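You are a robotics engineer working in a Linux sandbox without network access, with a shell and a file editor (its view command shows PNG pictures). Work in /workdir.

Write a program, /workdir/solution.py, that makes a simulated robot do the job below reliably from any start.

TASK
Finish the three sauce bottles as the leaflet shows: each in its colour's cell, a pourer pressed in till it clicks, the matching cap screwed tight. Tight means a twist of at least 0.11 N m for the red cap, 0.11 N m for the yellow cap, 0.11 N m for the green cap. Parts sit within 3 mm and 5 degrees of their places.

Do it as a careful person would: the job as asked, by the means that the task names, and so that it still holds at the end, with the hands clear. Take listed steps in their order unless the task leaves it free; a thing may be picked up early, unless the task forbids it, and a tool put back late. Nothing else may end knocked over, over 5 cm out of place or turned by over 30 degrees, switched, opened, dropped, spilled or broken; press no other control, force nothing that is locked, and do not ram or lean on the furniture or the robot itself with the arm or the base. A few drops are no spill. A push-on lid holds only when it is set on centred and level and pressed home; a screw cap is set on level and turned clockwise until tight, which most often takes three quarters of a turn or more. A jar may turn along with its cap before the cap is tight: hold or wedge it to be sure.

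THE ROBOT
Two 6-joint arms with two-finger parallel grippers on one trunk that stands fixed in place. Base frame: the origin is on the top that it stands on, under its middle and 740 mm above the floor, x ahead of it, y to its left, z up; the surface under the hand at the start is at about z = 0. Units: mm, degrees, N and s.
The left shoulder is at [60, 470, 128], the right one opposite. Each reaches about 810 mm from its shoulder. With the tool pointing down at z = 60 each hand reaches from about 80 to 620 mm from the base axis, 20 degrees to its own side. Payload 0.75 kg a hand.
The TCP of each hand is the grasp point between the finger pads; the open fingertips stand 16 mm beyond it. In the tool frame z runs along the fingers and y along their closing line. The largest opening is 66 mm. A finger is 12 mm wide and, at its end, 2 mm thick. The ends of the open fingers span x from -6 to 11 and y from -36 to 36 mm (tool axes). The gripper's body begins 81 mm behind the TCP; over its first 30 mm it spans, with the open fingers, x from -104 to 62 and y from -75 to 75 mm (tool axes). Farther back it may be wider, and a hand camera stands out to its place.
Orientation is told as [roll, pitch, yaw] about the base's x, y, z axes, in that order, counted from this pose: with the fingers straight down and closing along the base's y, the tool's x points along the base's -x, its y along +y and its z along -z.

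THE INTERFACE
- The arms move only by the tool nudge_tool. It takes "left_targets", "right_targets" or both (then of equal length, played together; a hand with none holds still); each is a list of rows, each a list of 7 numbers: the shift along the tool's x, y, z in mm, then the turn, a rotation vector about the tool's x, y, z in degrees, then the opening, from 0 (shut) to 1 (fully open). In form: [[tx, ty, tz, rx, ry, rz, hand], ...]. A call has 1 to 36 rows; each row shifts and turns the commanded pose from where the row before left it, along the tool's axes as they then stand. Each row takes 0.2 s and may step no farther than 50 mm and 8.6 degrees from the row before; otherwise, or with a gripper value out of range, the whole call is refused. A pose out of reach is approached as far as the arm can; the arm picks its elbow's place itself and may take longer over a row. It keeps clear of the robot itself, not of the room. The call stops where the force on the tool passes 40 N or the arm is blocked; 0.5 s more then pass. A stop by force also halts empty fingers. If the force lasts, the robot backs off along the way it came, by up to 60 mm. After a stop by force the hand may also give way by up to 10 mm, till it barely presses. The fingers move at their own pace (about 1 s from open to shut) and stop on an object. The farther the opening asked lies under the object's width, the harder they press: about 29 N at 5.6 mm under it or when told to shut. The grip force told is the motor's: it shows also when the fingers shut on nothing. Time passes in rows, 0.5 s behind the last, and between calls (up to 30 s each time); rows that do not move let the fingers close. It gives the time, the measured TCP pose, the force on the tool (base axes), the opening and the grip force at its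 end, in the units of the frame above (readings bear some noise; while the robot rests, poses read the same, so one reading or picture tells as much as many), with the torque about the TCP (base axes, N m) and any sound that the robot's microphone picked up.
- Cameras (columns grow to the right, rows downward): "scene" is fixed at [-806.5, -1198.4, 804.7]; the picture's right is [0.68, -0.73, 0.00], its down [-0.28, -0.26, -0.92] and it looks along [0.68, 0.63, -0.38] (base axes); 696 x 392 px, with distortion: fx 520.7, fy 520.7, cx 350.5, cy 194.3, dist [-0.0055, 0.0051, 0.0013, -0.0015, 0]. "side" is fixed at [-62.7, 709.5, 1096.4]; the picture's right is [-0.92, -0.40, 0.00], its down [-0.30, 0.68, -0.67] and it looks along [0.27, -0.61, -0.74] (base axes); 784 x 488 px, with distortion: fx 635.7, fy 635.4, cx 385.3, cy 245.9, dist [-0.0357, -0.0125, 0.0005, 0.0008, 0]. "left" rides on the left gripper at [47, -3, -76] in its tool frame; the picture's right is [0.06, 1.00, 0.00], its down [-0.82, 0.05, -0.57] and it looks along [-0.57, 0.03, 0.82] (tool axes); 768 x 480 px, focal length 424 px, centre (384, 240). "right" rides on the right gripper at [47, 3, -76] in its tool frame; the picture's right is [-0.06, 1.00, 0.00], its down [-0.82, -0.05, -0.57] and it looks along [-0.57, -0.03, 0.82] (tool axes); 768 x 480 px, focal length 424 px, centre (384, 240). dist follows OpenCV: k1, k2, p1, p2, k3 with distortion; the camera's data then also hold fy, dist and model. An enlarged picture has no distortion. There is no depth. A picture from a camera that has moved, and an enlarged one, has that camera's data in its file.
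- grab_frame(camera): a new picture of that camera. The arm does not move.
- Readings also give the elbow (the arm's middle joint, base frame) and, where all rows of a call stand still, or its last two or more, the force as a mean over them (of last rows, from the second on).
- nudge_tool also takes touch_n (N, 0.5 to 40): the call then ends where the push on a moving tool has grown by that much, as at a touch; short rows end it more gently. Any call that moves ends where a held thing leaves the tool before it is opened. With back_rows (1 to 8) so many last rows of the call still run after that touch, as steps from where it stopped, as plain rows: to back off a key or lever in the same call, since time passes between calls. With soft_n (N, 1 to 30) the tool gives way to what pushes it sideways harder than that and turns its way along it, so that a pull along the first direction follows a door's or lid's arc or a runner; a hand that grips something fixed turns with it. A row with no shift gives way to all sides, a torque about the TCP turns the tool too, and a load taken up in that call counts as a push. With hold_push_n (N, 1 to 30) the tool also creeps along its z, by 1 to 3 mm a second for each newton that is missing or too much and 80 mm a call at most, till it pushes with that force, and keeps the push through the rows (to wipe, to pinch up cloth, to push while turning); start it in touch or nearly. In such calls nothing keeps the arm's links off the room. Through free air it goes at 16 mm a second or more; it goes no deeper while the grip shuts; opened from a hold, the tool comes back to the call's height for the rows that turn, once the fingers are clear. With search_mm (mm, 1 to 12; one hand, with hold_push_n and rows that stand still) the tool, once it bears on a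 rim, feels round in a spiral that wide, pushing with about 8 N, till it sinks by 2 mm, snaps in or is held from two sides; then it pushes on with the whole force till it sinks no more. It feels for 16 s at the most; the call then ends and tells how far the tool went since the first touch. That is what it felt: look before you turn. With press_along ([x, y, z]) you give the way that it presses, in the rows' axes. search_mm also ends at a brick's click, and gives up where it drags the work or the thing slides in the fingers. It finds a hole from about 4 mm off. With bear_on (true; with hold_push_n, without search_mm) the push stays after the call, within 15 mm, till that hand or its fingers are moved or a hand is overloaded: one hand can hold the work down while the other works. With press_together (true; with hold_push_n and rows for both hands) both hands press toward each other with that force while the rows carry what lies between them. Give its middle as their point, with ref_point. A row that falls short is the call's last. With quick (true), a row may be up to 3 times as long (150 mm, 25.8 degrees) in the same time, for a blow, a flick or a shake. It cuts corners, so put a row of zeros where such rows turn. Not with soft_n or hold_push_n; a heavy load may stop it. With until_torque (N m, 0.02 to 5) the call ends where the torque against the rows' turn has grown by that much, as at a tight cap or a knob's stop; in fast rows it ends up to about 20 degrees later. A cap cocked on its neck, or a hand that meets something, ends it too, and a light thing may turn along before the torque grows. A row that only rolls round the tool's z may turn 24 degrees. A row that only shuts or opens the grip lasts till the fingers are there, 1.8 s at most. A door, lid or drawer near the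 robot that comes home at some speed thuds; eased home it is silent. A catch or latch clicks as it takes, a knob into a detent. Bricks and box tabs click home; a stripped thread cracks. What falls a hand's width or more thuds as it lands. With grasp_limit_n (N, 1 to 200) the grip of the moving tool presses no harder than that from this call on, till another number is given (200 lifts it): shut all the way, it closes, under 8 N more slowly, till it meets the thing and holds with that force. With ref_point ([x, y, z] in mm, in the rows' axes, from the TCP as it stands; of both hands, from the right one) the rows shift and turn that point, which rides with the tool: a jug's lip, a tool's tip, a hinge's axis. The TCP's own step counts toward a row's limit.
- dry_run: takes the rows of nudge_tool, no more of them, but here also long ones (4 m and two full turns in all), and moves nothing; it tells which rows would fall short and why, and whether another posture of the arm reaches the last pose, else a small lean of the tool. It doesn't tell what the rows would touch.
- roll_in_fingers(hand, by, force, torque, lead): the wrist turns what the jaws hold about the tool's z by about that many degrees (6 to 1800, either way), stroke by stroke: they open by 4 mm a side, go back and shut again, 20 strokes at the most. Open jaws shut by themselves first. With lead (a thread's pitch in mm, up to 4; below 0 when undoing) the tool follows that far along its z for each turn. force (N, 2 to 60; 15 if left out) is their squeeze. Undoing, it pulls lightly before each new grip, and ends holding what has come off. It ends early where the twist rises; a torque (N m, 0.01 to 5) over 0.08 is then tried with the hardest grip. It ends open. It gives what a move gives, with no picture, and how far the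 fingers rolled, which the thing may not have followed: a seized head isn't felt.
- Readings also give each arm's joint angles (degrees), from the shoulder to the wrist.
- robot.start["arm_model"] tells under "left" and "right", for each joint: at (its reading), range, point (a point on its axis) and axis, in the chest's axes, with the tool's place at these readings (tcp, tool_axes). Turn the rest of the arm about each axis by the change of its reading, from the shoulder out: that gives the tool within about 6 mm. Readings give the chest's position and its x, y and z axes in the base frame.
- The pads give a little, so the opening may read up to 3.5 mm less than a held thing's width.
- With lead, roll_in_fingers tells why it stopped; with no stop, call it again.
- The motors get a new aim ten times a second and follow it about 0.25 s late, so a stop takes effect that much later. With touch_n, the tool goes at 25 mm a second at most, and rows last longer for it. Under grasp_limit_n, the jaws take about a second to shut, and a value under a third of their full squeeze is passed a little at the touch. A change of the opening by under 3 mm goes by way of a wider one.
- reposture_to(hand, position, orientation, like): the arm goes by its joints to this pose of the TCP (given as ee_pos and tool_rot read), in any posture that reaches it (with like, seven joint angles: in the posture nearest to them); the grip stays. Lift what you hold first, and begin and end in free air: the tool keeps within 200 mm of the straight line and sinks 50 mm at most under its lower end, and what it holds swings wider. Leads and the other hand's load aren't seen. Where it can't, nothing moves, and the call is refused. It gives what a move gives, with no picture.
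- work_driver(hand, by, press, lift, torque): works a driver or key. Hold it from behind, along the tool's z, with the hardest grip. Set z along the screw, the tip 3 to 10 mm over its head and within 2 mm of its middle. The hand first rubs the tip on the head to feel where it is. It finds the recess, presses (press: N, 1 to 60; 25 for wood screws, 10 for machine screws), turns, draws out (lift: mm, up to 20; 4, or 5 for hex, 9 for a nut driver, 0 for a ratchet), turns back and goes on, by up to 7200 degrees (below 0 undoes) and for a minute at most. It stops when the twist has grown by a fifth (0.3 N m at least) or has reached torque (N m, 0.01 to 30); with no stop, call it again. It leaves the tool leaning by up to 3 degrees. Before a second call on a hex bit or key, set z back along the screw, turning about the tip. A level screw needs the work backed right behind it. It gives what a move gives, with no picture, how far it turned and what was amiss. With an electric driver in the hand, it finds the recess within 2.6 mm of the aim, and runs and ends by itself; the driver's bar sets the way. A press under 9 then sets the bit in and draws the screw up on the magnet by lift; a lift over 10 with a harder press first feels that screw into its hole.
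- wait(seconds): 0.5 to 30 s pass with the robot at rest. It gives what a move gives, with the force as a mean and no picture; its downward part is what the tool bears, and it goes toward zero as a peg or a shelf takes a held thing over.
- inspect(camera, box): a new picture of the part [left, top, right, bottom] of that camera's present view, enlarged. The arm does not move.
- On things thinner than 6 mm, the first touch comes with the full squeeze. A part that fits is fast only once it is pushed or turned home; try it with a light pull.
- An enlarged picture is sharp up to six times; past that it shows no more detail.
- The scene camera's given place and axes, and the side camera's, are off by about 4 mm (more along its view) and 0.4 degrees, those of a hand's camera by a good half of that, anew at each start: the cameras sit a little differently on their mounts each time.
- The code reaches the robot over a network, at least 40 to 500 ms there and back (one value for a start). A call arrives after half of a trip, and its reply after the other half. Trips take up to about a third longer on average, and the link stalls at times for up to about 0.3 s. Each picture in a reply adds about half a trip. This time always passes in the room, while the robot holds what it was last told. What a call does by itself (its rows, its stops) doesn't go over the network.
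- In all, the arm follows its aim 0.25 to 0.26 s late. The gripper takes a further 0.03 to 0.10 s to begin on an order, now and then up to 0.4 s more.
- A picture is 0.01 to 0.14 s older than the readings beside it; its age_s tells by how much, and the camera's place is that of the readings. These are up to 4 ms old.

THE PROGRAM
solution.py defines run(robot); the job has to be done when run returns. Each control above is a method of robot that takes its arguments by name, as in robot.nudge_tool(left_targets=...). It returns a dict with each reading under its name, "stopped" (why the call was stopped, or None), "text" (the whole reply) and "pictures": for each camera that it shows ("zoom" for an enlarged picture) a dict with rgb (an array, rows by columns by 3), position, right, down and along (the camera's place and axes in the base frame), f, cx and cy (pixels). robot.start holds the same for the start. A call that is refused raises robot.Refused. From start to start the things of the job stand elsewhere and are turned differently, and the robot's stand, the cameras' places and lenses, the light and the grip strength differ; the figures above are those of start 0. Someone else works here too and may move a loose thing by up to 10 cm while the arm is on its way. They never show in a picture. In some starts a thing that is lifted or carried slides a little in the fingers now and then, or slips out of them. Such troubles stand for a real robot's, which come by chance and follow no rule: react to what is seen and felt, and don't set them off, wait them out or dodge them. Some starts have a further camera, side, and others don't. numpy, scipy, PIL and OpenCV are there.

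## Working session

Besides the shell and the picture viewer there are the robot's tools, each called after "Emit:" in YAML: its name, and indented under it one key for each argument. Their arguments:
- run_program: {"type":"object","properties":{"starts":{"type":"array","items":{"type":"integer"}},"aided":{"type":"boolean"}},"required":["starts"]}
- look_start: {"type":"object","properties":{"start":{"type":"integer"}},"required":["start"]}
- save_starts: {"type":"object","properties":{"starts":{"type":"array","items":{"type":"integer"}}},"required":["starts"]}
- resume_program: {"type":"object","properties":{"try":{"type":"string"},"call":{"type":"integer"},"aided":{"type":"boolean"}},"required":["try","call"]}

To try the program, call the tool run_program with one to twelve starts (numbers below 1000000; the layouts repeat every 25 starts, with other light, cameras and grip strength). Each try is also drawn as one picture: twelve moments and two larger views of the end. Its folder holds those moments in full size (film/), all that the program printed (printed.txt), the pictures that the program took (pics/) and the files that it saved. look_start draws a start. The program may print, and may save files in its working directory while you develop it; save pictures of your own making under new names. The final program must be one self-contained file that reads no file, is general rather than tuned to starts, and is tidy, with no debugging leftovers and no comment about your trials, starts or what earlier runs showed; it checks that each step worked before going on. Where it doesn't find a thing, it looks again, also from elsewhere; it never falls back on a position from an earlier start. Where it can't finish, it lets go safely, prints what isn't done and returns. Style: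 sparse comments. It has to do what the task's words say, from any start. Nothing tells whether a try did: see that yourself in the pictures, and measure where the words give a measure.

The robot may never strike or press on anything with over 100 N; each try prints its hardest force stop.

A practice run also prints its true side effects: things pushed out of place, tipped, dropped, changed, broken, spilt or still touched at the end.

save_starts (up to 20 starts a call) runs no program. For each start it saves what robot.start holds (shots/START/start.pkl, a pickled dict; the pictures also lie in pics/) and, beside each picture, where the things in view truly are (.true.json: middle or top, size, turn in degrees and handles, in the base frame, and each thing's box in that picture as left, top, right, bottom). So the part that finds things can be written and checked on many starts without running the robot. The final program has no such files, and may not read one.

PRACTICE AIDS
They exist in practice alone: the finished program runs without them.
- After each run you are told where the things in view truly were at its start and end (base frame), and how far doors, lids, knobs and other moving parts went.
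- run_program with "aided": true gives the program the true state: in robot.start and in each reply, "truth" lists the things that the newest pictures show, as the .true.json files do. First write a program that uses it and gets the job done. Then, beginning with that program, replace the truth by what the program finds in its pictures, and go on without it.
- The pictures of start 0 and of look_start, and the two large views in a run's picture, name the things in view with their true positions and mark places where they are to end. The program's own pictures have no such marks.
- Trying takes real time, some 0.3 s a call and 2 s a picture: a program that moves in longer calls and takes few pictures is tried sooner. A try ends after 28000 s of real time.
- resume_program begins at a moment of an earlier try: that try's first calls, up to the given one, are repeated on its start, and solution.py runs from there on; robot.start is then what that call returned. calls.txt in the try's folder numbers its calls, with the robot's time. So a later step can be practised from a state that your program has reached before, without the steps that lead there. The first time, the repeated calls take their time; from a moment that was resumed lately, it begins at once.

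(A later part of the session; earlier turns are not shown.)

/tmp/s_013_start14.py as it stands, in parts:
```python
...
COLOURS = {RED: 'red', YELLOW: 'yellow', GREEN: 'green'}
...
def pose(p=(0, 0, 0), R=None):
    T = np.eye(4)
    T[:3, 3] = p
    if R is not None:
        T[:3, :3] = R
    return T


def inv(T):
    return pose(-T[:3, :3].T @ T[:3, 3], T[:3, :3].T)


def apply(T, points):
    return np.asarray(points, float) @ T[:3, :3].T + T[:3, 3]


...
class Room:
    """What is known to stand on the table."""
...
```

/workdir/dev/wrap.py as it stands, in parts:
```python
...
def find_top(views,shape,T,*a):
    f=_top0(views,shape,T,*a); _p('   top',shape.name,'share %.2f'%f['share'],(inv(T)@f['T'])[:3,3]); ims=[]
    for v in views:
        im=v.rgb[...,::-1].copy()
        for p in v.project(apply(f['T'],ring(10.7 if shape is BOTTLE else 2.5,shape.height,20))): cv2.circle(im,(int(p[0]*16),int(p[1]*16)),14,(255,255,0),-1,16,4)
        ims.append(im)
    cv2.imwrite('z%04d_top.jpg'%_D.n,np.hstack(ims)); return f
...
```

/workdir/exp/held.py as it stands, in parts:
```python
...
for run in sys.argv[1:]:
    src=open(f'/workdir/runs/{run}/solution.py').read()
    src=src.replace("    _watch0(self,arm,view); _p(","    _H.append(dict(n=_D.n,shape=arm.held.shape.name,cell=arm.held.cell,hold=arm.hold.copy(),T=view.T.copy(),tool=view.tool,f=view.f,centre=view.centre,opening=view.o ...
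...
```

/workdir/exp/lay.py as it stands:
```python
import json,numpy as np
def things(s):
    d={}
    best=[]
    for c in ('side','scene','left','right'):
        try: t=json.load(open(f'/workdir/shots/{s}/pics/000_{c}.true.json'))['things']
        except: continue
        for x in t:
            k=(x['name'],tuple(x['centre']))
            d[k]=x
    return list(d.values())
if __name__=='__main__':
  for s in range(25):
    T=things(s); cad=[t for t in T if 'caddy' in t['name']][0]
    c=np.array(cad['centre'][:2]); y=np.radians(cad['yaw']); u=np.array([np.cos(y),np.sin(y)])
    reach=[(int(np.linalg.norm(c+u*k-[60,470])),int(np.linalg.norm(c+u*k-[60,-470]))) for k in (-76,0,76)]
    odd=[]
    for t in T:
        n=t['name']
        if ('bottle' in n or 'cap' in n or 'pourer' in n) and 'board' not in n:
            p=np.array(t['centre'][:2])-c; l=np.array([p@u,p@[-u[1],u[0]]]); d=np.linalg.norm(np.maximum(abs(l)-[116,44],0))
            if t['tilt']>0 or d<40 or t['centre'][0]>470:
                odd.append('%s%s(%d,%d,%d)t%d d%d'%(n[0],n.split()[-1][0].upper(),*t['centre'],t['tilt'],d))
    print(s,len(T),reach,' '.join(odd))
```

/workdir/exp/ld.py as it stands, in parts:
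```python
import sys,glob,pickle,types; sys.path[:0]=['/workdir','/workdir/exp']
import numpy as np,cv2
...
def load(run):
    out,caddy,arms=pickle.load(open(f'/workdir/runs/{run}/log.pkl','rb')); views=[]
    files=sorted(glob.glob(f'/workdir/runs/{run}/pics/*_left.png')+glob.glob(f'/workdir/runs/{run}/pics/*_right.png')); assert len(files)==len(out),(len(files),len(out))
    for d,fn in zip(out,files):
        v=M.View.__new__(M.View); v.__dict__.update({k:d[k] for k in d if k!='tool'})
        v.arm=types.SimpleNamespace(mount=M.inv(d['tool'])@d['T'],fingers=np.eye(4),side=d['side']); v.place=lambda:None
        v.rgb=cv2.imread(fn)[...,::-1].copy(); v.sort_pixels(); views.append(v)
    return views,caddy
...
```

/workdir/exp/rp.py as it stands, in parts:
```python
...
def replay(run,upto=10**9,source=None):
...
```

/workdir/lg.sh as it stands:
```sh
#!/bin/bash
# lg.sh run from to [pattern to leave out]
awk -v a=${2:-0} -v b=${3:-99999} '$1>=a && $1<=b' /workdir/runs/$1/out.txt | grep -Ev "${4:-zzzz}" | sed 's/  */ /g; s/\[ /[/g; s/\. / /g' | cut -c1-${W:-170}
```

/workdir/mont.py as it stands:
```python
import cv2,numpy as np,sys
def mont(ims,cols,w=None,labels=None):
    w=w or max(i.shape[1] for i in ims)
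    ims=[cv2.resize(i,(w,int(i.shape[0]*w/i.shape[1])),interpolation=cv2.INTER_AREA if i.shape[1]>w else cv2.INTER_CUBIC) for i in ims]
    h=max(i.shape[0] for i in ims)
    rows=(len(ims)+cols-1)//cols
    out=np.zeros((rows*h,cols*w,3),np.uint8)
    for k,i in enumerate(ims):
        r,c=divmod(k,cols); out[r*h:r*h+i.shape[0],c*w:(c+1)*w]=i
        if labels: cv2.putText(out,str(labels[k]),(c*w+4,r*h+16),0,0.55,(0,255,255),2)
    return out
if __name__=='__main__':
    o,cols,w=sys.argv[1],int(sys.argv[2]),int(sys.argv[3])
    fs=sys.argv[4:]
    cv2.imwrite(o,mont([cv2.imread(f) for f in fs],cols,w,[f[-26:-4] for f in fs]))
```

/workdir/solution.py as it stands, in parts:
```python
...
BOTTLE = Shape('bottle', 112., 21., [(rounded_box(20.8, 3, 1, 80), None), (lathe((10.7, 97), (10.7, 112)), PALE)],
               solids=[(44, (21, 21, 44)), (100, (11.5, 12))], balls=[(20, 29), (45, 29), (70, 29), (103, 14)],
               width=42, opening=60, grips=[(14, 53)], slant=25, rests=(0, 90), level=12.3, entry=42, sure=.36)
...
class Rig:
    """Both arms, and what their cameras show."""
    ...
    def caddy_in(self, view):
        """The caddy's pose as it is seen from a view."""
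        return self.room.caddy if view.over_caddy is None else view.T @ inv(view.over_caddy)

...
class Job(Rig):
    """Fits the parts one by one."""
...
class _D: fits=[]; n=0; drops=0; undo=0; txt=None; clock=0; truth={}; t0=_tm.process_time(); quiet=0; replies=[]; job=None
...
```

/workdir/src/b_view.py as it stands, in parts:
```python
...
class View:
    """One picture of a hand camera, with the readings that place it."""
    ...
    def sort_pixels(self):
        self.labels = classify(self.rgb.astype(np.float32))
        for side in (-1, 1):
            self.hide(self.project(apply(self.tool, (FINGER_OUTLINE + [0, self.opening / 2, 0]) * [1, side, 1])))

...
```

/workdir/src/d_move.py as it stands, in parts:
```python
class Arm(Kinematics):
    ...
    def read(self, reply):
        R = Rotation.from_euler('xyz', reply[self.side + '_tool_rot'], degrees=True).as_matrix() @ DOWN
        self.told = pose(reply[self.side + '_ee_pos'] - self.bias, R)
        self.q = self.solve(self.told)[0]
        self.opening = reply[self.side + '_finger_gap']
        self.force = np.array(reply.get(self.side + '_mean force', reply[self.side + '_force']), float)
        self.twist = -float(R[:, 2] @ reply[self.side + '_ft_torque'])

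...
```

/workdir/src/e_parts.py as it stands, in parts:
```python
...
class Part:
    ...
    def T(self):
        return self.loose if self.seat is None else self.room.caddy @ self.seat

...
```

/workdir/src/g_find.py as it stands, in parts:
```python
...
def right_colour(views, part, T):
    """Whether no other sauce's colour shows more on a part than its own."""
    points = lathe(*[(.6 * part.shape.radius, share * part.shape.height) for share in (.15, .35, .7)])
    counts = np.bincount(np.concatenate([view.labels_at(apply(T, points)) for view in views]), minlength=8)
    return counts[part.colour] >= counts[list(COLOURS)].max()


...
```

```bash
cd /workdir && grep -ho 'heard: [a-z, ]*' runs/0*/out.txt | sort | uniq -c; grep -H 'heard:.*\(pop\|crack\|click\)' runs/0*/out.txt | cut -c1-200; python3 - <<'E'
import pickle
R=pickle.load(open('runs/017_start6/replies.pkl','rb'))
for n in (277,294,295,296,297): print(n,R[n][1],'\n',[l for l in R[n][2]['text'].split('\n') if not l.startswith(('right','chest'))])
E
W=160 ./lg.sh 017_start6 330 430 'caddy (left|right)' | grep -E 'heard|INJECT|screw'
```

```text
      1 heard: pop
    109 heard: snap
      1 heard: snap 
      1 heard: thud
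runs/017_start6/out.txt: 296   596     . l 2 [309.7 116.1 144.9] g 12.0 F [ 4.6 -6.3  1.5] tz 0.0 q6 4.8 >> None heard: pop
277 {'left_targets': [[0.4296313921199726, 0.1375401102555429, 1.8674636684406494, 0.019781837948003998, -0.01596887774582161, -0.01328884936825565, 0.0], [0.4301230047312572, 0.13838673085803066, 1.867327568104642, 0.01974501272719927, -0.015975710432037937, -0.013264600527195993, 0.0], [0.0, 0.0, 0.0, 0.0, 0.0, 0.0, 0.0]]} 
 ['clock: 560.4', 'left_ee_pos: [308.7, 118.9, 157.4]', 'left_tool_rot: [-2.6, -15.0, -43.6]', 'left_force: [1.4, -2.7, 14.8]', 'left_ft_torque: [0.42, 0.21, 0.0]', 'left_finger_gap: 0.0', 'left_gripper_force: 25.4', 'left_joint angles: [54.9, 5.2, 0.0, 98.5, -0.4, 61.1, 11.0]', 'left_elbow: [109.7, 398.0, 419.7]', "left joints allow a turn about the tool's z of: [180.0, -160.0]", 'heard: snap']
294 {'left_targets': [[0.009263616118772688, -0.23468418984219852, 4.46508377370705, 0.12013400399892513, -0.030285395413224097, -0.03793810407648159, 0.4090909090909091], [0.01136185147115043, -0.2242107094974699, 4.464983649781715, 0.11982088117136615, -0.03036339616780165, -0.040452703140385876, 0.4090909090909091], [-0.010398552840129582, 0.018039276106378566, 4.465234139365407, 0.05300291561793423, -0.037313614935454924, -0.03169402451099087, 0.4090909090909091], [-0.015249411058704254, 0.0976201843153035, 4.465402366053809, 0.03135745123551345, -0.03955541175150174, -0.028260648149053692, 0.4090909090909091], [-0.012190008280612119, 0.10090248733507678, 4.465585156585632, 0.031117756226533302, -0.039574835505877246, -0.028139973143570363, 0.4090909090909091]]} 
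 ['clock: 592.8', 'left_ee_pos: [309.0, 115.4, 146.0]', 'left_tool_rot: [-2.1, -0.1, -48.3]', 'left_force: [0.9, -2.5, 5.2]', 'left_ft_torque: [0.34, 0.14, -0.02]', 'left_finger_gap: 27.1', 'left_gripper_force: 0.1', 'left_joint angles: [54.0, 15.5, 0.0, 85.2, 2.1, 79.1, 5.2]', 'left_elbow: [142.5, 358.5, 401.5]', "left joints allow a turn about the tool's z of: [180.0, -170.0]"]
295 {'left_targets': [[0.0, 0.0, 0.0, 0.0, 0.0, 0.0, 0.0], [0.0, 0.0, 0.0, 0.0, 0.0, 0.0, 0.0], [0.0, 0.0, 0.0, 0.0, 0.0, 0.0, 0.0]]} 
 ['clock: 594.5', 'left_ee_pos: [309.2, 116.0, 144.6]', 'left_tool_rot: [-2.0, 0.0, -48.3]', 'left_force: [1.2, -0.7, 8.6]', 'left_mean force: [1.74, -1.98, 7.17]', 'left_ft_torque: [0.24, 0.29, -0.01]', 'left_finger_gap: 12.0', 'left_gripper_force: 33.0', 'left_joint angles: [53.9, 15.5, 0.0, 85.4, 2.0, 78.9, 5.2]', 'left_elbow: [142.5, 358.5, 401.5]', "left joints allow a turn about the tool's z of: [180.0, -170.0]"]
296 {'left_targets': [[0.026065176898612208, -0.5012980288553877, -10.195585497836987, 0.99713689330207, -1.1535931839665448, 0.14554982689085158, 0.0], [0.0, 0.0, 0.0, 0.0, 0.0, 0.0, 0.0]]} 
 ['clock: 595.7', 'left_ee_pos: [309.7, 116.1, 144.9]', 'left_tool_rot: [-2.6, -0.1, -48.2]', 'left_force: [4.6, -6.3, 1.5]', 'left_ft_torque: [0.19, -0.1, 0.0]', 'left_finger_gap: 12.0', 'left_gripper_force: 33.0', 'left_joint angles: [53.6, 15.5, 0.0, 85.4, 2.7, 78.8, 4.8]', 'left_elbow: [141.9, 361.6, 403.5]', "left joints allow a turn about the tool's z of: [180.0, -170.0]", 'heard: pop']
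297 {'left_targets': [[0.0, 0.0, 0.0, 0.0, 0.0, 0.0, 0.3939393939393939], [0.0, 0.0, 0.0, 0.0, 0.0, 0.0, 0.3939393939393939]]} 
 ['clock: 597.1', 'left_ee_pos: [309.3, 115.9, 144.9]', 'left_tool_rot: [-2.8, -0.1, -48.3]', 'left_force: [5.3, -8.6, 1.6]', 'left_mean force: [4.89, -7.92, 1.65]', 'left_ft_torque: [0.35, 0.13, 0.01]', 'left_finger_gap: 25.7', 'left_gripper_force: 0.1', 'left_joint angles: [53.6, 15.5, 0.0, 85.5, 2.9, 78.8, 4.7]', 'left_elbow: [143.0, 362.6, 402.8]', "left joints allow a turn about the tool's z of: [180.0, -170.0]"]
 357 741 < screw True 
 366 757 INJECT HIGH
 374 771 > screw left
 383 783 < screw True 
 392 797 INJECT HIGH
 400 812 > unscrew left
 428 904 INJECT DROP ycap[305 120 131.] t0 6 7
```

```bash
cd /workdir && python3 - <<'E'
import glob,re
for f in sorted(glob.glob('runs/0*/out.txt')):
    if '017_' in f: continue
    L=open(f).read().split('\n')
    for i,l in enumerate(L):
        if 'slipped out' in l and 'slipped out' not in L[i-1]:
            j=max(k for k in range(i) if '> take' in L[k]); tk=L[j].split()
            j2=max([k for k in range(i) if '> lift' in L[k]] or [j])
            tr=[re.sub(' +',' ',x)[:90] for x in L[j:i+12] if 'truth' in x][-3:]
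            print(f.split('/')[1],' '.join(tk[4:9]),'lift at',L[j2].split()[:2],'->',' '.join(l.split()[:4])); [print('      ',t) for t in tr]
E
```

```text
012_start4 right ycap[ 234. -288. 19.] lift at ['377', '674'] -> 400 722 ! screw
        393 699 truth yellow cap [284.0, -75.0, 123.0] -24.0 0
        395 708 truth yellow cap [286.0, -79.0, 122.0] 155.0 1
        397 711 truth yellow cap [264.0, -84.0, 16.0] 145.0 90
014_start13 right gbottle[308. -43. 69.] t0 lift at ['135', '320'] -> 139 329 ! line_up
        136 324 truth green sauce bottle [304.0, -44.0, 118.0] 37.0 0
        139 329 truth green sauce bottle [302.0, -52.0, 88.0] 37.0 11
014_start16 right ypourer[ 175. -235. 13.] lift at ['181', '445'] -> 228 546 ! line_up
        229 548 truth white pourer [329.0, -216.0, 22.0] 0
        229 548 truth white pourer [152.0, 146.0, 10.0] 110
        229 548 truth white pourer [262.0, -245.0, 9.0] 109
014_start16 right gpourer[ 250. -242. 10.] lift at ['494', '1339'] -> 495 1341 ! lift
        496 1342 truth white pourer [253.0, -243.0, 35.0] 107
        497 1344 truth white pourer [236.0, 65.0, 127.0] 0
        497 1344 truth white pourer [272.0, -248.0, 12.0] 0
015_start15 right ycap[ 169. -109. 19.] lift at ['1221', '2637'] -> 1299 2845 ! screw
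       1294 2832 truth green sauce bottle [387.0, -144.0, 69.0] 167.0 2
       1294 2832 truth yellow cap [389.0, -145.0, 127.0] 18.0 4
       1296 2834 truth yellow cap [386.0, -145.0, 125.0] 19.0 6
015_start15 right ycap[ 391. -135. 126.] lift at ['1221', '2637'] -> 1344 2984 ! screw
       1333 2941 truth yellow cap [386.0, -142.0, 125.0] 0.0 6
       1340 2972 truth yellow cap [386.0, -141.0, 132.0] 62.0 4
       1341 2973 truth yellow cap [385.0, -144.0, 125.0] 63.0 2
016_start16 left gbottle[261. 354. 67.] t0 lift at ['71', '182'] -> 75 191 ! line_up
        72 185 truth green sauce bottle [265.0, 353.0, 123.0] 136.0 0
        75 191 truth green sauce bottle [355.0, 218.0, 26.0] 62.0 90
```

View /workdir/runs/017_start20/film.png

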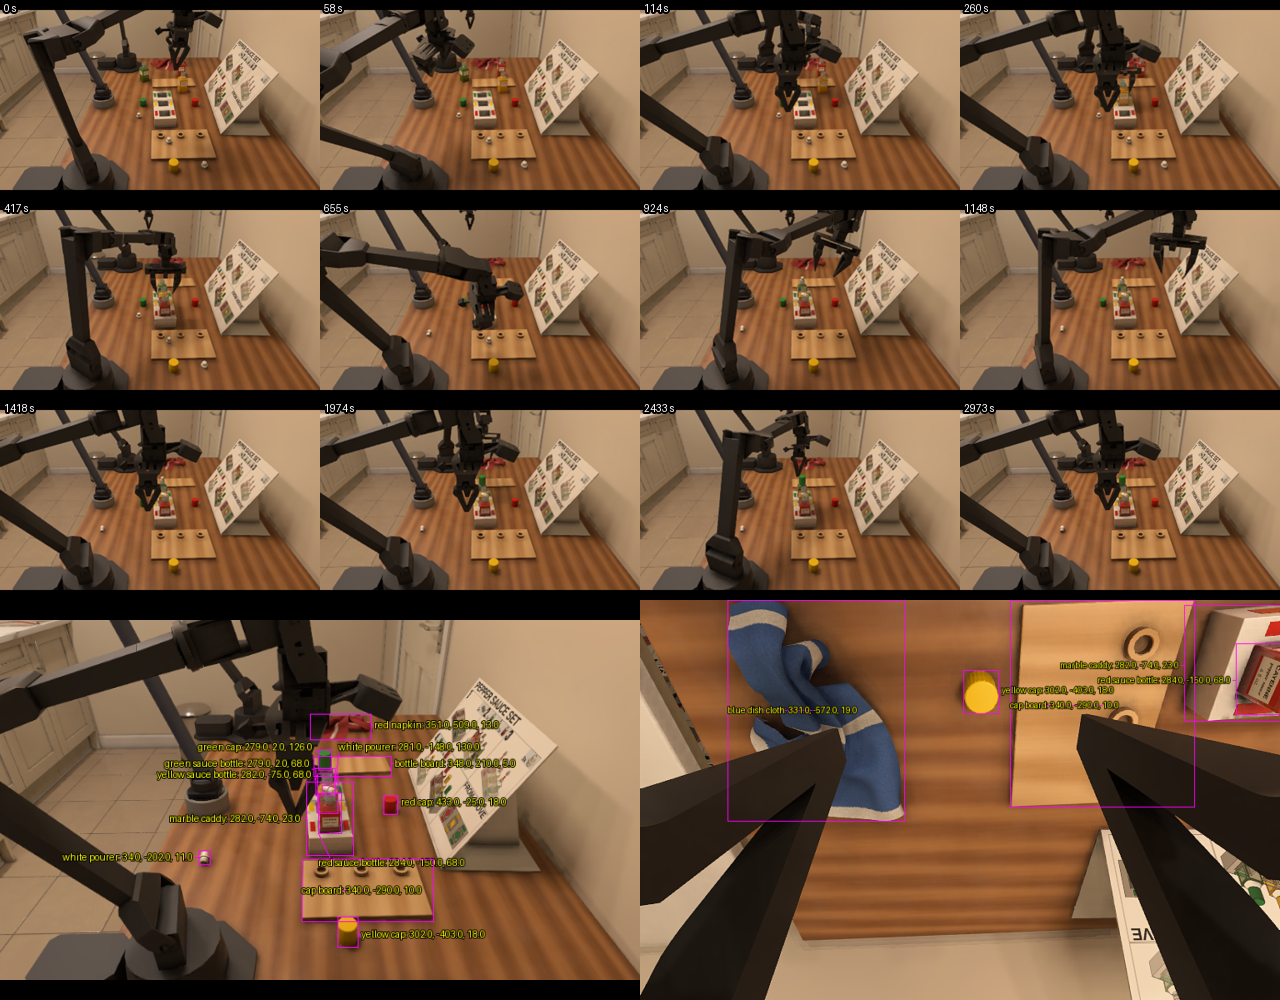

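```bash
cd /workdir && grep -n 'gbottle' runs/017_start17/out.txt | grep -E 'finish|find_seat|take' | sed 's/  */ /g' | cut -c1-120; a=$(grep 'find_seat.*gbottle' runs/017_start17/out.txt | head -1 | awk '{print $1}'); W=160 ./lg.sh 017_start17 $((a-8)) $((a+40)) 'caddy (left|right)' | head -70
```

```text
159: 96 190 > finish gbottle[339. 127. 56.] t0
171: 103 201 > take left gbottle[339. 127. 57.] t0 hold(slant 22 w 42 [29.5 0. 64.6]) T[340.1 124.9 71.5] z[ 18. -34. -9
224: 126 245 > find_seat left gbottle[405. -42. 68.] t0
243: 135 260 > take right gbottle[405. -44. 67.] t3 hold(slant 7 w 42 [12.3 0. 68.7]) T[408.5 -42.3 80.4] z[ 7. 0. -100.
323: 172 328 > find_seat right gbottle[405. -42. 68.] t0
 118 230 truth green sauce bottle [399.0, -41.0, 110.0] 21.0 4
 118 230  l 7 [400.3 -40.6 121.8] g 41.6 F [-2.8 4.2 -0.7] tz 0.02 q6 -9.3
 119 232  l 7 [401.5 -41.1 122.2] g 41.6 F [-12.8 16.7 -6.3] tz 0.0 q6 -9.3
 120 234 truth green sauce bottle [401.0, -42.0, 112.0] 21.0 3
 120 234  l 7 [402.2 -41.5 123.7] g 41.6 F [-12.7 17.6 -5.3] tz 0.05 q6 -9.2
 120 234 settle 3 [0.5 0 -0.4 -0.1 -0.1 0.1]
 121 234 hold T[25.8 0.3 67.2] z[-33 -1 -94.] share 0.30 [0 0 0 0 0 0.]
 121 234 < line_up T[405.6 -44.8 83.8] z[12 -31 -94.] cpu 5
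 122 237 truth green sauce bottle [402.0, -42.0, 98.0] 22.0 3
 122 237  l 10 [402.8 -42.2 109.7] g 41.6 F [1.8 -3.3 1.2] tz 0.03 q6 -9.3
 122 237 < lower 27.54 
 122 237 < enter T[405.6 -44.8 83.8] z[12 -31 -94.] cpu 5
 122 237 > fasten left T[405.6 -44.8 83.8] z[12 -31 -94.]
 123 240 truth green sauce bottle [401.0, -43.0, 71.0] 21.0 3
 123 240  l 11 [402.1 -42.9 82.9] g 41.6 F [2.2 -5.1 2.7] tz -0.08 q6 -10.3
 123 240 < lower 0.76 
 123 240 > let_go left
 124 241 truth green sauce bottle [402.0, -43.0, 74.0] 21.0 3
 124 241  l 2 [403 -43.2 85.7] g 41.6 F [3.6 -5 2.4] tz -0.09 q6 -10.1
 125 242 truth green sauce bottle [401.0, -41.0, 68.0] 21.0 0
 125 242  l 2 [403.3 -43.6 85.3] g 59.5 F [6.2 -9.7 3.2] tz -0.02 q6 -10.0
 126 245  l 12 [394.3 -20.9 146.8] g 59.5 F [1.1 -2.2 -5.8] tz 0.06 q6 -10.2
 126 245 < fasten True 
 126 245 > find_seat left gbottle[405 -42 68.] t0
 127 248  l 13 [385.9 -5.5 216 ] g 65.6 F [3.1 -4.9 -4.5] tz -0.02 q6 -83.0
 129 254  l 26 [349.6 -25.6 208 ] g 65.6 F [11.5 -21.6 7.2] tz 0.03 q6 99.1
 131 256  l 3 [372.3 -7.3 212.3] g 65.6 F [5.7 -7.5 -1.3] tz 0.11 q6 93.1
 132 256 fit bottle 3 share 0.33 last 0.38 [-2.5 -4.6 -1.3 -2.7 2.7 0.5]
 132 256 fit bottle 3 share 0.31 last 0.38 [-2 -4.4 -6.3 -2.6 2.1 0.3]
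 132 256 fit bottle 3 share 0.31 last 0.29 [-0.1 -4.1 -11.2 -2.6 0.7 0.6]
 132 256 < find_seat True 
 132 256 ! advance TROUBLE it is not home
 132 256 > free_hands gbottle[405 -44 67.] t3
 133 257  l 2 [373.4 -6.7 213.3] g 65.6 F [-8.1 11.9 -8.4] tz 0.02 q6 93.0
 134 258  l 2 [373.4 -6.7 213.7] g 65.6 F [-8.1 9.8 -8.1] tz 0.06 q6 93.0
 135 260  l 7 [372.9 7.9 249.6] g 65.6 F [0 -1 -6.7] tz 0.07 q6 93.8
 135 260 > advance gbottle[405 -44 67.] t3
 135 260 < choose [right hold(slant 7 w 42 [12.3 0 68.7]) T[408.5 -42.3 80.4] z[7 0 -100.]] 
 135 260 < choose [right hold(slant 7 w 42 [12.3 0 68.7]) T[408.5 -42.3 80.4] z[7 0 -100.]] 
 135 260 > take right gbottle[405 -44 67.] t3 hold(slant 7 w 42 [12.3 0 68.7]) T[408.5 -42.3 80.4] z[7 0 -100.] []
 136 264  l 14 [220.3 432.4 279.2] g 65.6 F [7.9 -3.1 5.6] tz 0.03 q6 17.7
 137 267  r 14 [400.3 -42.5 145.3] g 59.4 F [-14.5 -21.1 -7.4] tz 0.0 q6 30.2
 139 269  r 7 [393.1 -52.6 152.4] g 59.4 F [-3.4 -4.7 1.6] tz 0.02 q6 30.7
 139 269 settle 1 [-0 -0 -0 -0.1 0.1 0.1]
 140 273  r 15 [401.6 -48.9 82.1] g 59.4 F [2.1 5.1 5.7] tz -0.04 q6 30.9
 141 275  r 3 [400.4 -47.2 79.5] g 41.6 F [-0.9 3.3 4.2] tz -0.01 q6 31.5
 141 275 > lift right
 142 278 truth green sauce bottle [401.0, -44.0, 122.0] 22.0 0
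 142 278  r 12 [400.9 -48.9 133.3] g 41.6 F [-1.9 -2.8 -10.7] tz 0.01 q6 30.5
 143 278 hold T[12.2 0 69.1] z[-13 0 -99.] share 0.24 [0 0 0 0 0 0.]
 143 278 < lift v143 
 143 278 > enter right T[407.6 -41 82.4] z[12 5 -99.]
 143 278 > line_up right T[407.6 -41 82.4] z[12 5 -99.]
 144 278 hold T[12.2 0 69.1] z[-13 0 -99.] share 0.23 [0 0 0 0 0 0.]
 145 282 truth green sauce bottle [308.0, 41.0, 173.0] 21.0 3
 145 282  r 5 [308.1 34.4 185 ] g 41.6 F [-11.8 -26.6 -13.2] tz 0.05 q6 43.6
 146 282 hold T[12.2 0 69.1] z[-13 0 -99.] share 0.25 [0 0 0 0 0 0.]
 146 282 < sight_place T[404 -42.4 11.9] z[0 -0 100.] 
 147 285 truth green sauce bottle [366.0, 40.0, 131.0] 21.0 4
 147 285  r 3 [365.5 34.1 147.6] g 41.2 F [-5.9 -7.6 -2.5] tz -0.04 q6 38.9
 148 285 hold T[12.2 0 69.1] z[-13 0 -99.] share 0.27 [0 0 0 0 0 0.]
 148 285 < sight_place T[404.3 -42.3 11.4] z[0 -0 100.] 
 149 288 truth green sauce bottle [404.0, -40.0, 125.0] 21.0 1
 149 288  r 8 [404 -44.7 141.3] g 41.5 F [1 2.2 3.4] tz -0.03 q6 30.8
 150 290 truth green sauce bottle [404.0, -41.0, 107.0] 21.0 2
 150 290  r 7 [403.8 -46.1 123.9] g 41.5 F [-5.4 -6.6 -0.7] tz 0.04 q6 31.4
 151 292  r 7 [403.1 -44.6 124.8] g 41.5 F [-5 -7.4 -2.7] tz 0.07 q6 31.4
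 152 294  r 7 [403.7 -44.7 124.3] g 41.5 F [-6.2 -9.8 -3.1] tz 0.0 q6 31.2
 152 294 settle 3 [-0.2 0.1 -0 0 -0 0.1]
 153 294 hold T[12.2 0 69.1] z[-13 0 -99.] share 0.30 [0 0 0 0 0 0.]
```

```bash
cd /workdir && ls runs/017_start17/z01[0-7]*; python3 - <<'E'
import cv2,glob,numpy as np
d='runs/017_start17/'
a=cv2.imread(d+'z0132_bottle.jpg'); b=cv2.imread(sorted(glob.glob(d+'z017[5-9]_bottle.jpg'))[-1]) 
c=np.hstack([cv2.imread(d+'z0143_held.jpg'),cv2.imread(d+'z0148_held.jpg'),cv2.imread(d+'z0121_held.jpg')])
cv2.imwrite('v/a.png',cv2.resize(np.vstack([a,b,c]),None,fx=.8,fy=.8,interpolation=cv2.INTER_AREA))
E
```

```text
runs/017_start17/z0103_best.jpg
runs/017_start17/z0105_bottle.jpg
runs/017_start17/z0111_held.jpg
runs/017_start17/z0112_held.jpg
runs/017_start17/z0114_held.jpg
runs/017_start17/z0116_held.jpg
runs/017_start17/z0121_held.jpg
runs/017_start17/z0132_bottle.jpg
runs/017_start17/z0143_held.jpg
runs/017_start17/z0144_held.jpg
runs/017_start17/z0146_held.jpg
runs/017_start17/z0148_held.jpg
runs/017_start17/z0153_held.jpg
runs/017_start17/z0158_held.jpg
runs/017_start17/z0160_held.jpg
runs/017_start17/z0162_held.jpg
runs/017_start17/z0167_held.jpg
runs/017_start17/z0178_bottle.jpg
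```

View /workdir/v/a.png

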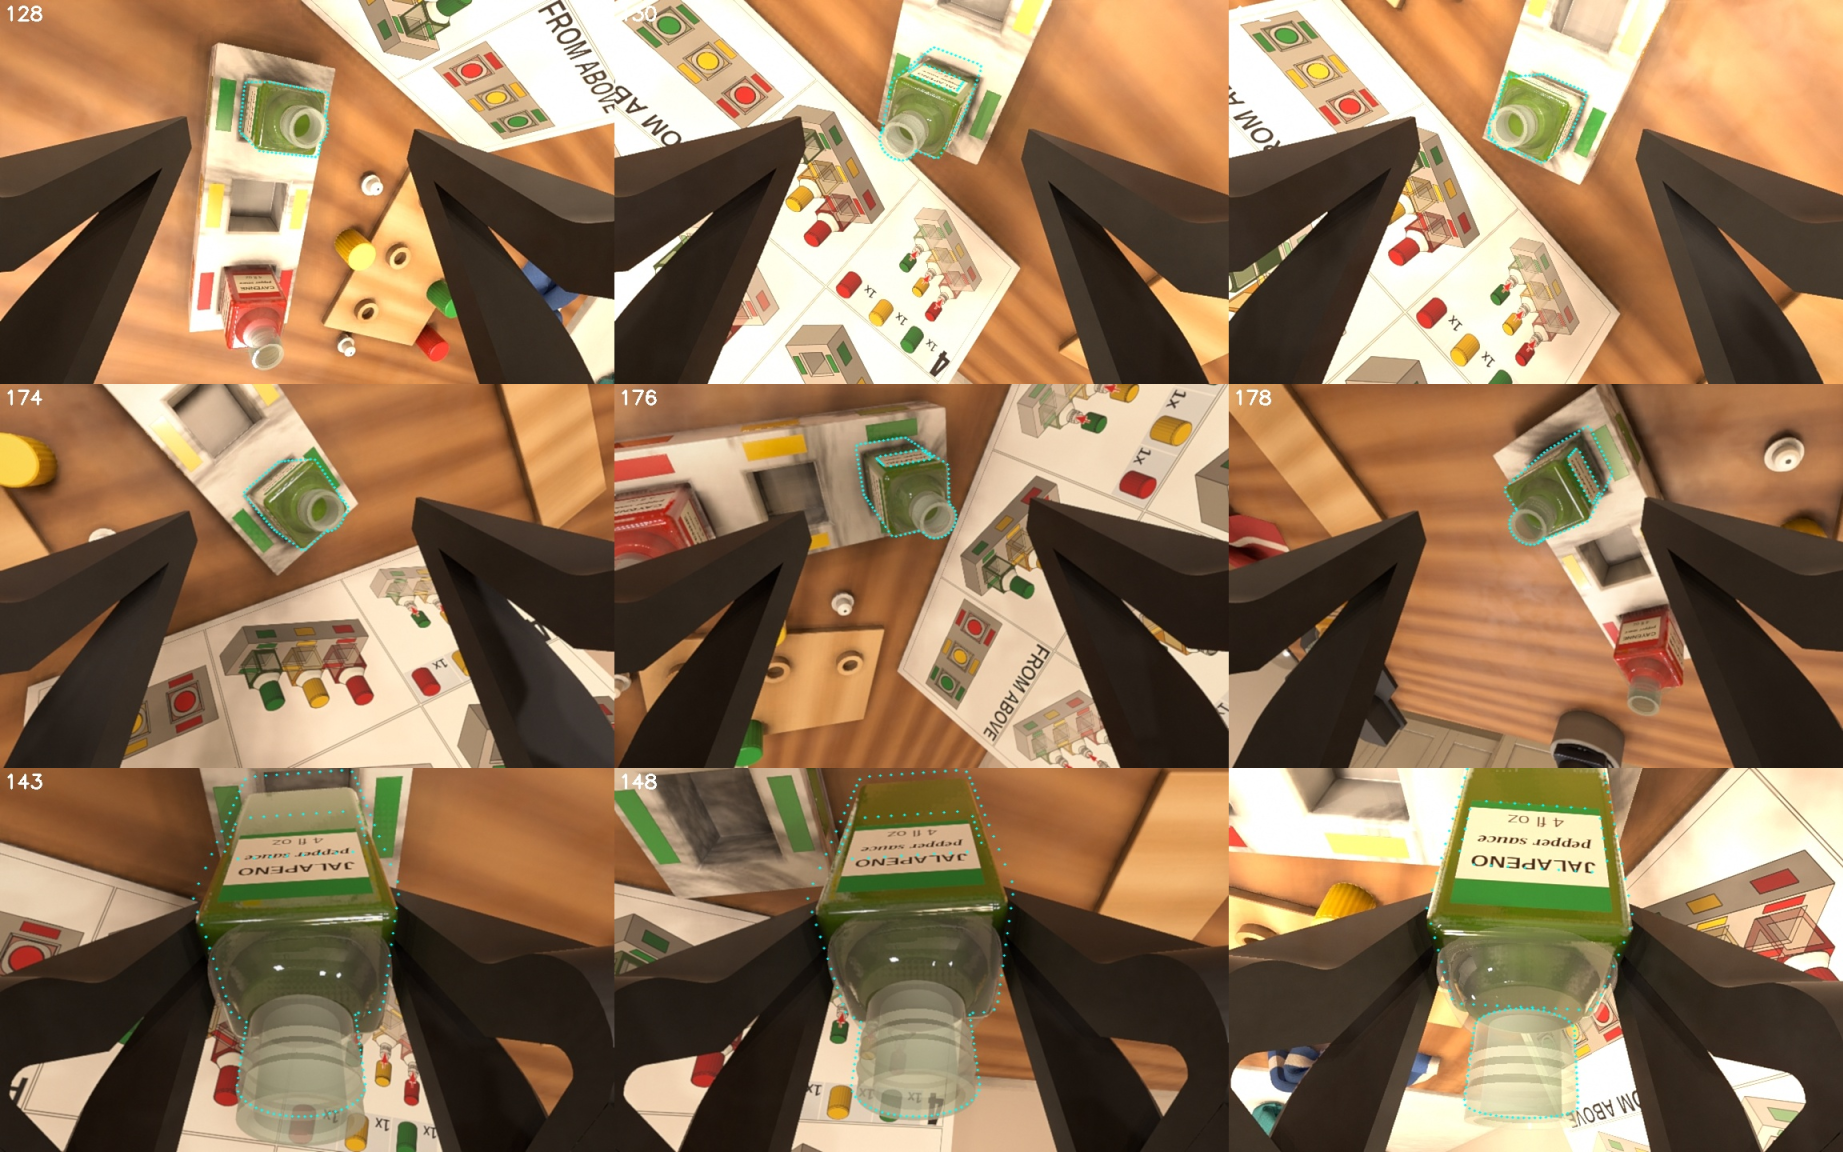

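```bash
cd /workdir && cat > exp/shares.py <<'E'
import glob,re,sys,numpy as np,collections
S=collections.defaultdict(list)
for f in sorted(glob.glob('runs/%s*/out.txt'%sys.argv[1])):
    cur=None; seat=False; hs=[]
    for l in open(f):
        m=re.search(r'> finish (\w+)',l)
        if m: cur=m.group(1)
        if '> find_seat' in l: seat=[]
        m=re.search(r'hold T.*share ([\d.]+)',l)
        if m: S[cur,'held'].append(float(m.group(1)))
        m=re.search(r"best \w+ \('([\d.]+)",l)
        if m: S[cur,'examine'].append(float(m.group(1)))
        m=re.search(r"(fit|top) .*share ([\d.]+)",l)
        if m and seat is not False: seat.append(float(m.group(2)))
        if '< find_seat' in l:
            if 'True' in l: S[cur,'seat'].append(max(seat))
            seat=False
for k in sorted(S,key=lambda k:(k[0][1:],k[1])): print(k,len(S[k]),np.percentile(S[k],[0,10,50,90]).round(2))
E
python3 exp/shares.py '01[67]'
```

```text
('gbottle', 'examine') 13 [0.42 0.56 0.65 0.69]
('ybottle', 'examine') 15 [0.58 0.61 0.67 0.74]
('rbottle', 'examine') 17 [0.49 0.51 0.59 0.68]
('gbottle', 'held') 66 [0.23 0.27 0.52 0.6 ]
('ybottle', 'held') 65 [0.33 0.44 0.55 0.62]
('rbottle', 'held') 64 [0.2  0.39 0.5  0.56]
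('gbottle', 'seat') 11 [0.33 0.35 0.42 0.51]
('ybottle', 'seat') 10 [0.4  0.42 0.5  0.58]
('rbottle', 'seat') 10 [0.44 0.46 0.52 0.6 ]
('gcap', 'examine') 13 [0.84 0.85 0.87 0.88]
('ycap', 'examine') 13 [0.77 0.79 0.86 0.88]
('rcap', 'examine') 16 [0.76 0.81 0.88 0.88]
('gcap', 'held') 63 [0.09 0.17 0.65 0.69]
('ycap', 'held') 63 [0.   0.13 0.6  0.64]
('rcap', 'held') 64 [0.07 0.56 0.63 0.68]
('gcap', 'seat') 14 [0.54 0.57 0.6  0.65]
('ycap', 'seat') 14 [0.61 0.63 0.68 0.72]
('rcap', 'seat') 15 [0.57 0.62 0.67 0.7 ]
('ypourer', 'examine') 9 [0.74 0.74 0.76 0.77]
('rpourer', 'examine') 14 [0.58 0.71 0.76 0.78]
('gpourer', 'examine') 12 [0.73 0.73 0.76 0.78]
('ypourer', 'held') 45 [0.2  0.35 0.57 0.68]
('rpourer', 'held') 57 [0.27 0.41 0.57 0.67]
('gpourer', 'held') 53 [0.35 0.41 0.59 0.67]
('ypourer', 'seat') 10 [1. 1. 1. 1.]
('rpourer', 'seat') 9 [1. 1. 1. 1.]
('gpourer', 'seat') 11 [1. 1. 1. 1.]
```

```bash
cd /workdir && cat > exp/ds.py <<'E'
"""ds.py runs...: stores the views of find_seat calls and of held parts -> /tmp/ds_RUN.pkl"""
import sys,pickle,os,glob,types,numpy as np,cv2
sys.path.insert(0,'/workdir/exp')
import rp
def pack(v): return dict(n=v.n,T=v.T,tool=v.tool,f=v.f,centre=v.centre,opening=v.opening,png=cv2.imencode('.png',v.rgb)[1],over_caddy=v.over_caddy,side=v.arm.side,mount=v.arm.mount,fingers=v.arm.fingers)
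for run in sys.argv[2:]:
    src=open(f'/workdir/runs/{run}/solution.py').read()+'''
_OUT=[]
_w1=Rig.watch_hold
def _w2(self,arm,view):
    h=arm.hold; _w1(self,arm,view); _OUT.append(('held',arm.held.shape.name,arm.held.cell,[view],[view.T.copy()],h,arm.hold,self.room.caddy))
Rig.watch_hold=_w2
_i1=Rig.inspect
def _i2(self,*a,**k):
    r=_i1(self,*a,**k); _D.last=r; return r
Rig.inspect=_i2
_s1=Job.find_seat
def _s2(self,arm,part):
    home=part.home; r=_s1(self,arm,part); _OUT.append(('seat',part.shape.name,part.cell,_D.last,[v.T.copy() for v in _D.last],home,part.seat if r else None,self.caddy_in(_D.last[-1]))); return r
Job.find_seat=_s2
_e1=Job.examine
def _e2(self,arm,part):
    T=part.T; r=_e1(self,arm,part); _OUT.append(('examine',part.shape.name,part.cell,r,[v.T.copy() for v in r],T,part.T,self.room.caddy)); return r
Job.examine=_e2
_n1=Job.next_part
def _n2(self):
    if %s and all(p.done for p in self.room.parts if p.shape is BOTTLE): raise _STOP
    return _n1(self)
Job.next_part=_n2
'''%(sys.argv[1]=='b')
    import builtins; builtins._STOP=rp.Stop
    open('/tmp/ds_src_%s.py'%run,'w').write(src)
    M,job,views=rp.replay(run,source='/tmp/ds_src_%s.py'%run)
    out=[(k,s,c,[dict(pack(v),T=T) for v,T in zip(vs,Ts)],a,b,cad) for k,s,c,vs,Ts,a,b,cad in M._OUT]
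    pickle.dump(out,open('/tmp/ds_%s.pkl'%run,'wb')); print(run,len(out),flush=True)
E
export OMP_NUM_THREADS=1; (python3 exp/ds.py b 017_start17 017_start10 017_start6 016_start15 016_start19 016_start16 016_start23 015_start6 015_start8 > /tmp/ds_a.txt 2>&1 &
python3 exp/ds.py b 015_start11 015_start18 015_start21 015_start22 015_start24 017_start20 015_start16 015_start23 > /tmp/ds_b.txt 2>&1; wait); cat /tmp/ds_a.txt /tmp/ds_b.txt
```

```text
bottle of the green cell: it is not home
017_start17 31
017_start10 21
017_start6 24
016_start15 27
016_start19 28
bottle of the green cell: it slipped out of the fingers
016_start16 32
016_start23 21
015_start6 24
015_start8 24
bottle of the green cell: no clear way
015_start11 25
015_start18 24
015_start21 27
015_start22 27
bottle of the green cell: it is not before the fingers
bottle of the green cell: it is not where it was
015_start24 28
bottle of the green cell: it is not in its place
diverged at 96
017_start20 7
015_start16 21
015_start23 25
```

```bash
cd /workdir && cat exp/ld.py | head -40; cat > exp/dl.py <<'E'
from ld import *
import glob,pickle,types,cv2
def unpack(d):
    v=M.View.__new__(M.View); v.n=d['n']; v.T=d['T']; v.f=d['f']; v.centre=d['centre']; v.opening=d['opening']; v.rgb=cv2.imdecode(d['png'],1); v.over_caddy=d['over_caddy']
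    v.arm=types.SimpleNamespace(side=d['side'],mount=d['mount'],fingers=d['fingers'],held=None); v.sort_pixels(); return v
SH={s.name:s for s in M.ORDER}
def items(kind,shape,pat='*'):
    for f in sorted(glob.glob('/tmp/ds_0%s.pkl'%pat)):
        if '017_start20' in f: continue
        for k,s,c,vs,a,b,cad in pickle.load(open(f,'rb')):
            if k==kind and s==shape:
                room=M.Room(); room.caddy=cad; part=[p for p in room.parts if p.shape.name==s and p.cell==c][0]
                yield f[8:-4],part,[unpack(v) for v in vs],a,b,cad
E
cat > exp/t9.py <<'E'
from dl import *
np.set_printoptions(precision=1,suppress=True)
for run,part,views,home,seat,cad in items('seat','bottle'):
    f=M.find_top(views,M.BOTTLE,cad@home,np.arange(-2,12,.5))
    neg=[M.find_top(views,M.BOTTLE,cad@M.pose([0,dy,0])@home,np.arange(-2,12,.5))['share'] for dy in(-14,14)]
    print(run,M.COLOURS[part.cell][0],'%.2f'%f['share'],(M.inv(cad@home)@f['T'])[:3,3],'old',None if seat is None else M.apply(seat,M.UP*112)-M.apply(home,M.UP*112),'neg',np.round(neg,2).tolist(),M.right_colour(views,part,f['T']))
E
cd exp && OMP_NUM_THREADS=1 python3 t9.py
```

```text
import sys,glob,pickle,types; sys.path[:0]=['/workdir','/workdir/exp']
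import numpy as np,cv2
from mont import mont
from lay import things
np.set_printoptions(linewidth=200,suppress=True,precision=2)
M=types.ModuleType('M'); exec(compile(''.join(open(f).read() for f in sorted(glob.glob('/workdir/src/*.py'))),'ALL','exec'),M.__dict__)
def load(run):
    out,caddy,arms=pickle.load(open(f'/workdir/runs/{run}/log.pkl','rb')); views=[]
    files=sorted(glob.glob(f'/workdir/runs/{run}/pics/*_left.png')+glob.glob(f'/workdir/runs/{run}/pics/*_right.png')); assert len(files)==len(out),(len(files),len(out))
    for d,fn in zip(out,files):
        v=M.View.__new__(M.View); v.__dict__.update({k:d[k] for k in d if k!='tool'})
        v.arm=types.SimpleNamespace(mount=M.inv(d['tool'])@d['T'],fingers=np.eye(4),side=d['side']); v.place=lambda:None
        v.rgb=cv2.imread(fn)[...,::-1].copy(); v.sort_pixels(); views.append(v)
    return views,caddy
RUNS=['010_start%d'%s for s in (0,1,6,9,13,14,19,22)]
def load2(run):
    out,caddy=pickle.load(open(f'/workdir/runs/{run}/log.pkl','rb'))[:2]; views=[]
    for d in out:
        v=M.View.__new__(M.View); v.__dict__.update({k:d[k] for k in d if k not in('tool','png')})
        tool=d.get('tool',d['T']@M.inv(M.pose([47,0,-76],np.array([[0,1,0],[-.82,0,-.57],[-.57,0,.82]]).T)))
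        v.arm=types.SimpleNamespace(mount=M.inv(tool)@d['T'],fingers=np.eye(4),side=d['side']); v.place=lambda:None
        v.rgb=cv2.imdecode(d['png'],1)[...,::-1].copy(); v.sort_pixels(); views.append(v)
    return views,caddy
def load3(run):
    out,caddy=pickle.load(open('/tmp/views_%s.pkl'%run,'rb')); views={}
    for n,d in out.items():
        v=M.View.__new__(M.View); v.__dict__.update({k:d[k] for k in d if k!='tool'}); v.n=n
        v.arm=types.SimpleNamespace(mount=M.inv(d['tool'])@d['T'],fingers=np.eye(4)); v.place=lambda:None; views[n]=v
    return views,caddy
def crop(v,point,half=24,scale=9):
    xy=v.project(np.array([point]))[0]; r=half*v.f/M.norm(point-v.T[:3,3]); s=scale*half/r
    A=np.array([[s,0,half*scale-s*xy[0]],[0,s,half*scale-s*xy[1]]])
    return cv2.warpAffine(v.rgb[...,::-1],A,(2*half*scale,)*2,flags=cv2.INTER_CUBIC),A
def dots(im,A,xy,c=(255,255,0)):
    for p in np.c_[xy,np.ones(len(xy))]@A.T: cv2.circle(im,(int(p[0]*16),int(p[1]*16)),20,c,-1,16,4)
SV=sorted(f[8:-4] for f in glob.glob('/tmp/sv_*.pkl'))
def load4(run):
    out,caddy,parts,truth=pickle.load(open('/tmp/sv_%s.pkl'%run,'rb')); views=[]
    for n,d in out.items():
        v=M.View.__new__(M.View); v.__dict__.update({k:d[k] for k in d if k not in('tool','png')}); v.n=n
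015_start11 r 0.96 [0.  0.4 0.5] old [-0.3  0.  -0.9] neg [0.21, 0.46] True
015_start11 y 1.00 [0.  0.2 0.5] old [-0.1  0.8 -0.4] neg [0.33, 0.38] True
015_start11 g 0.96 [ 0.9 -0.8  0.5] old [ 0.8 -0.7  0.5] neg [0.38, 0.42] True
015_start16 g 0.96 [-0.1  0.3  0. ] old [-0.1  0.5 -0. ] neg [0.38, 0.38] True
015_start16 r 0.96 [-0.9 -0.4  0. ] old [-0.6 -0.4  0. ] neg [0.38, 0.33] True
015_start16 y 0.92 [-0.5  0.3  0. ] old [-0.5 -0.   0.5] neg [0.42, 0.29] True
015_start18 g 0.96 [0.2 0.5 0. ] old [ 0.1  0.6 -0.3] neg [0.29, 0.42] True
015_start18 r 0.75 [ 0.5  0.3 -0.5] old [ 0.3 -0.3 -0.4] neg [0.17, 0.21] True
015_start18 y 0.96 [-0.3  0.2  0.5] old [-0.2 -0.6 -0.8] neg [0.25, 0.33] True
015_start21 r 1.00 [0.2 0.3 0.5] old [ 0.4  0.7 -0.6] neg [0.33, 0.38] True
015_start21 g 0.79 [-0.3  0.6  0.5] old [0.7 0.2 0.2] neg [0.25, 0.42] True
015_start21 y 0.92 [-0.3 -0.5  0.5] old [-0.3 -0.   0.3] neg [0.38, 0.25] True
015_start22 r 0.96 [-0.7  0.  -0. ] old [-0.8 -0.7 -0.6] neg [0.21, 0.42] True
015_start22 y 0.96 [0.1 0.1 1. ] old [-0.1  1.  -0.6] neg [0.38, 0.29] True
015_start22 g 0.96 [-0.6 -0.9  0. ] old [-0.4 -0.7  0.5] neg [0.12, 0.5] True
015_start23 y 0.92 [-0.5 -1.   0. ] old [-0.7 -0.5 -0.6] neg [0.33, 0.33] True
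015_start23 r 0.96 [ 0.5 -0.6  0. ] old [ 0.4 -0.7  0.4] neg [0.17, 0.25] True
015_start23 g 0.92 [0.4 0.1 0. ] old [ 1.4  0.8 -0.8] neg [0.25, 0.21] True
015_start24 y 0.83 [-0.3  0.6  0.5] old [-0.2  1.5 -0.9] neg [0.25, 0.29] True
015_start24 r 0.96 [-0.5 -0.4  1. ] old [-1.3  0.3 -1.1] neg [0.29, 0.46] True
015_start24 g 1.00 [ 0.5 -0.1  0. ] old [-0.2 -0.2  0.1] neg [0.38, 0.46] True
015_start6 y 0.83 [-1.  -0.5  1. ] old [-0.7 -1.4 -0.5] neg [0.38, 0.42] True
015_start6 g 0.88 [1.  0.5 0. ] old [ 0.9  1.3 -0.8] neg [0.29, 0.12] True
015_start6 r 1.00 [ 0.2 -0.1  0.5] old [ 0.  -0.4  0.2] neg [0.29, 0.29] True
015_start8 y 0.92 [ 0.2  0.4 -0.5] old [ 0.3  1.  -0.7] neg [0.33, 0.21] True
015_start8 r 0.96 [ 0.2 -0.2  0.5] old [-0.5  0.2 -0.5] neg [0.42, 0.17] True
015_start8 g 1.00 [-0.3  0.3  0. ] old [-0.6  0.3  0.5] neg [0.42, 0.33] True
016_start15 g 0.96 [0.2 0.5 0.5] old [ 1.4  0.7 -1.1] neg [0.33, 0.42] True
016_start15 y 0.75 [-0.3  0.5  0.5] old [-0.7  0.8 -0.6] neg [0.21, 0.33] True
016_start15 r 0.88 [-0.4  0.2 -0. ] old [-0.5 -0.5  0.2] neg [0.29, 0.29] True
016_start16 g 0.29 [-3.9  4.3 -2. ] old None neg [0.17, 0.12] True
016_start16 g 1.00 [-0.9  0.2  0. ] old [-0.8  0.1 -0.1] neg [0.38, 0.25] True
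016_start16 r 1.00 [0.4 0.7 0.5] old [0.8 0.5 0.2] neg [0.42, 0.38] True
016_start16 y 0.96 [0.1 1.  1. ] old [0.3 0.4 0.4] neg [0.38, 0.33] True
016_start19 r 1.00 [0.5 0.7 0. ] old [ 0.3  0.2 -0.6] neg [0.38, 0.29] True
016_start19 g 0.96 [-0.5  0.5  0. ] old [0.2 0.4 0. ] neg [0.17, 0.29] True
016_start19 y 0.88 [ 0.  -0.7  0.5] old [ 0.1 -0.3  0.7] neg [0.25, 0.25] True
016_start23 y 0.96 [-0.9  0.1  0. ] old [-0.9  0.7 -1.1] neg [0.29, 0.33] True
016_start23 g 0.96 [ 0.6  0.3 -0.5] old [ 1.4  0.9 -0.7] neg [0.33, 0.17] True
016_start23 r 0.96 [ 0.6  0.  -0.5] old [ 0.3 -0.1 -0.1] neg [0.29, 0.42] True
017_start10 g 1.00 [ 0.6 -0.3  0.5] old [ 1.6 -1.4 -0.9] neg [0.17, 0.29] True
017_start10 y 0.79 [0.7 0.  0. ] old [ 0.7 -0.4 -0. ] neg [0.21, 0.38] True
017_start10 r 1.00 [0.4 0.  0.5] old [ 0.3 -0.9 -0.4] neg [0.29, 0.42] True
017_start17 r 1.00 [-0.2 -0.2  0. ] old [-0.3 -0.5  0.1] neg [0.21, 0.25] True
017_start17 g 0.75 [ 0.5  0.5 -1. ] old [ 2.8 -0.4 -1.5] neg [0.17, 0.42] True
017_start17 g 0.96 [-1.2  0.7 -0.5] old [-0.7  0.8 -0.1] neg [0.33, 0.29] True
017_start17 y 0.88 [-0.5  0.5  0.5] old [-0.6 -0.8 -0.6] neg [0.21, 0.33] True
017_start6 y 0.83 [-0.1  0.6  0.5] old [-0.  -0.  -0.6] neg [0.25, 0.33] True
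017_start6 g 0.88 [-0.7  0.5  0. ] old [-0.7  1.  -0.5] neg [0.29, 0.17] True
017_start6 r 0.96 [-0.7  0.   0.5] old [-1.  -0.4 -0. ] neg [0.33, 0.33] True
```

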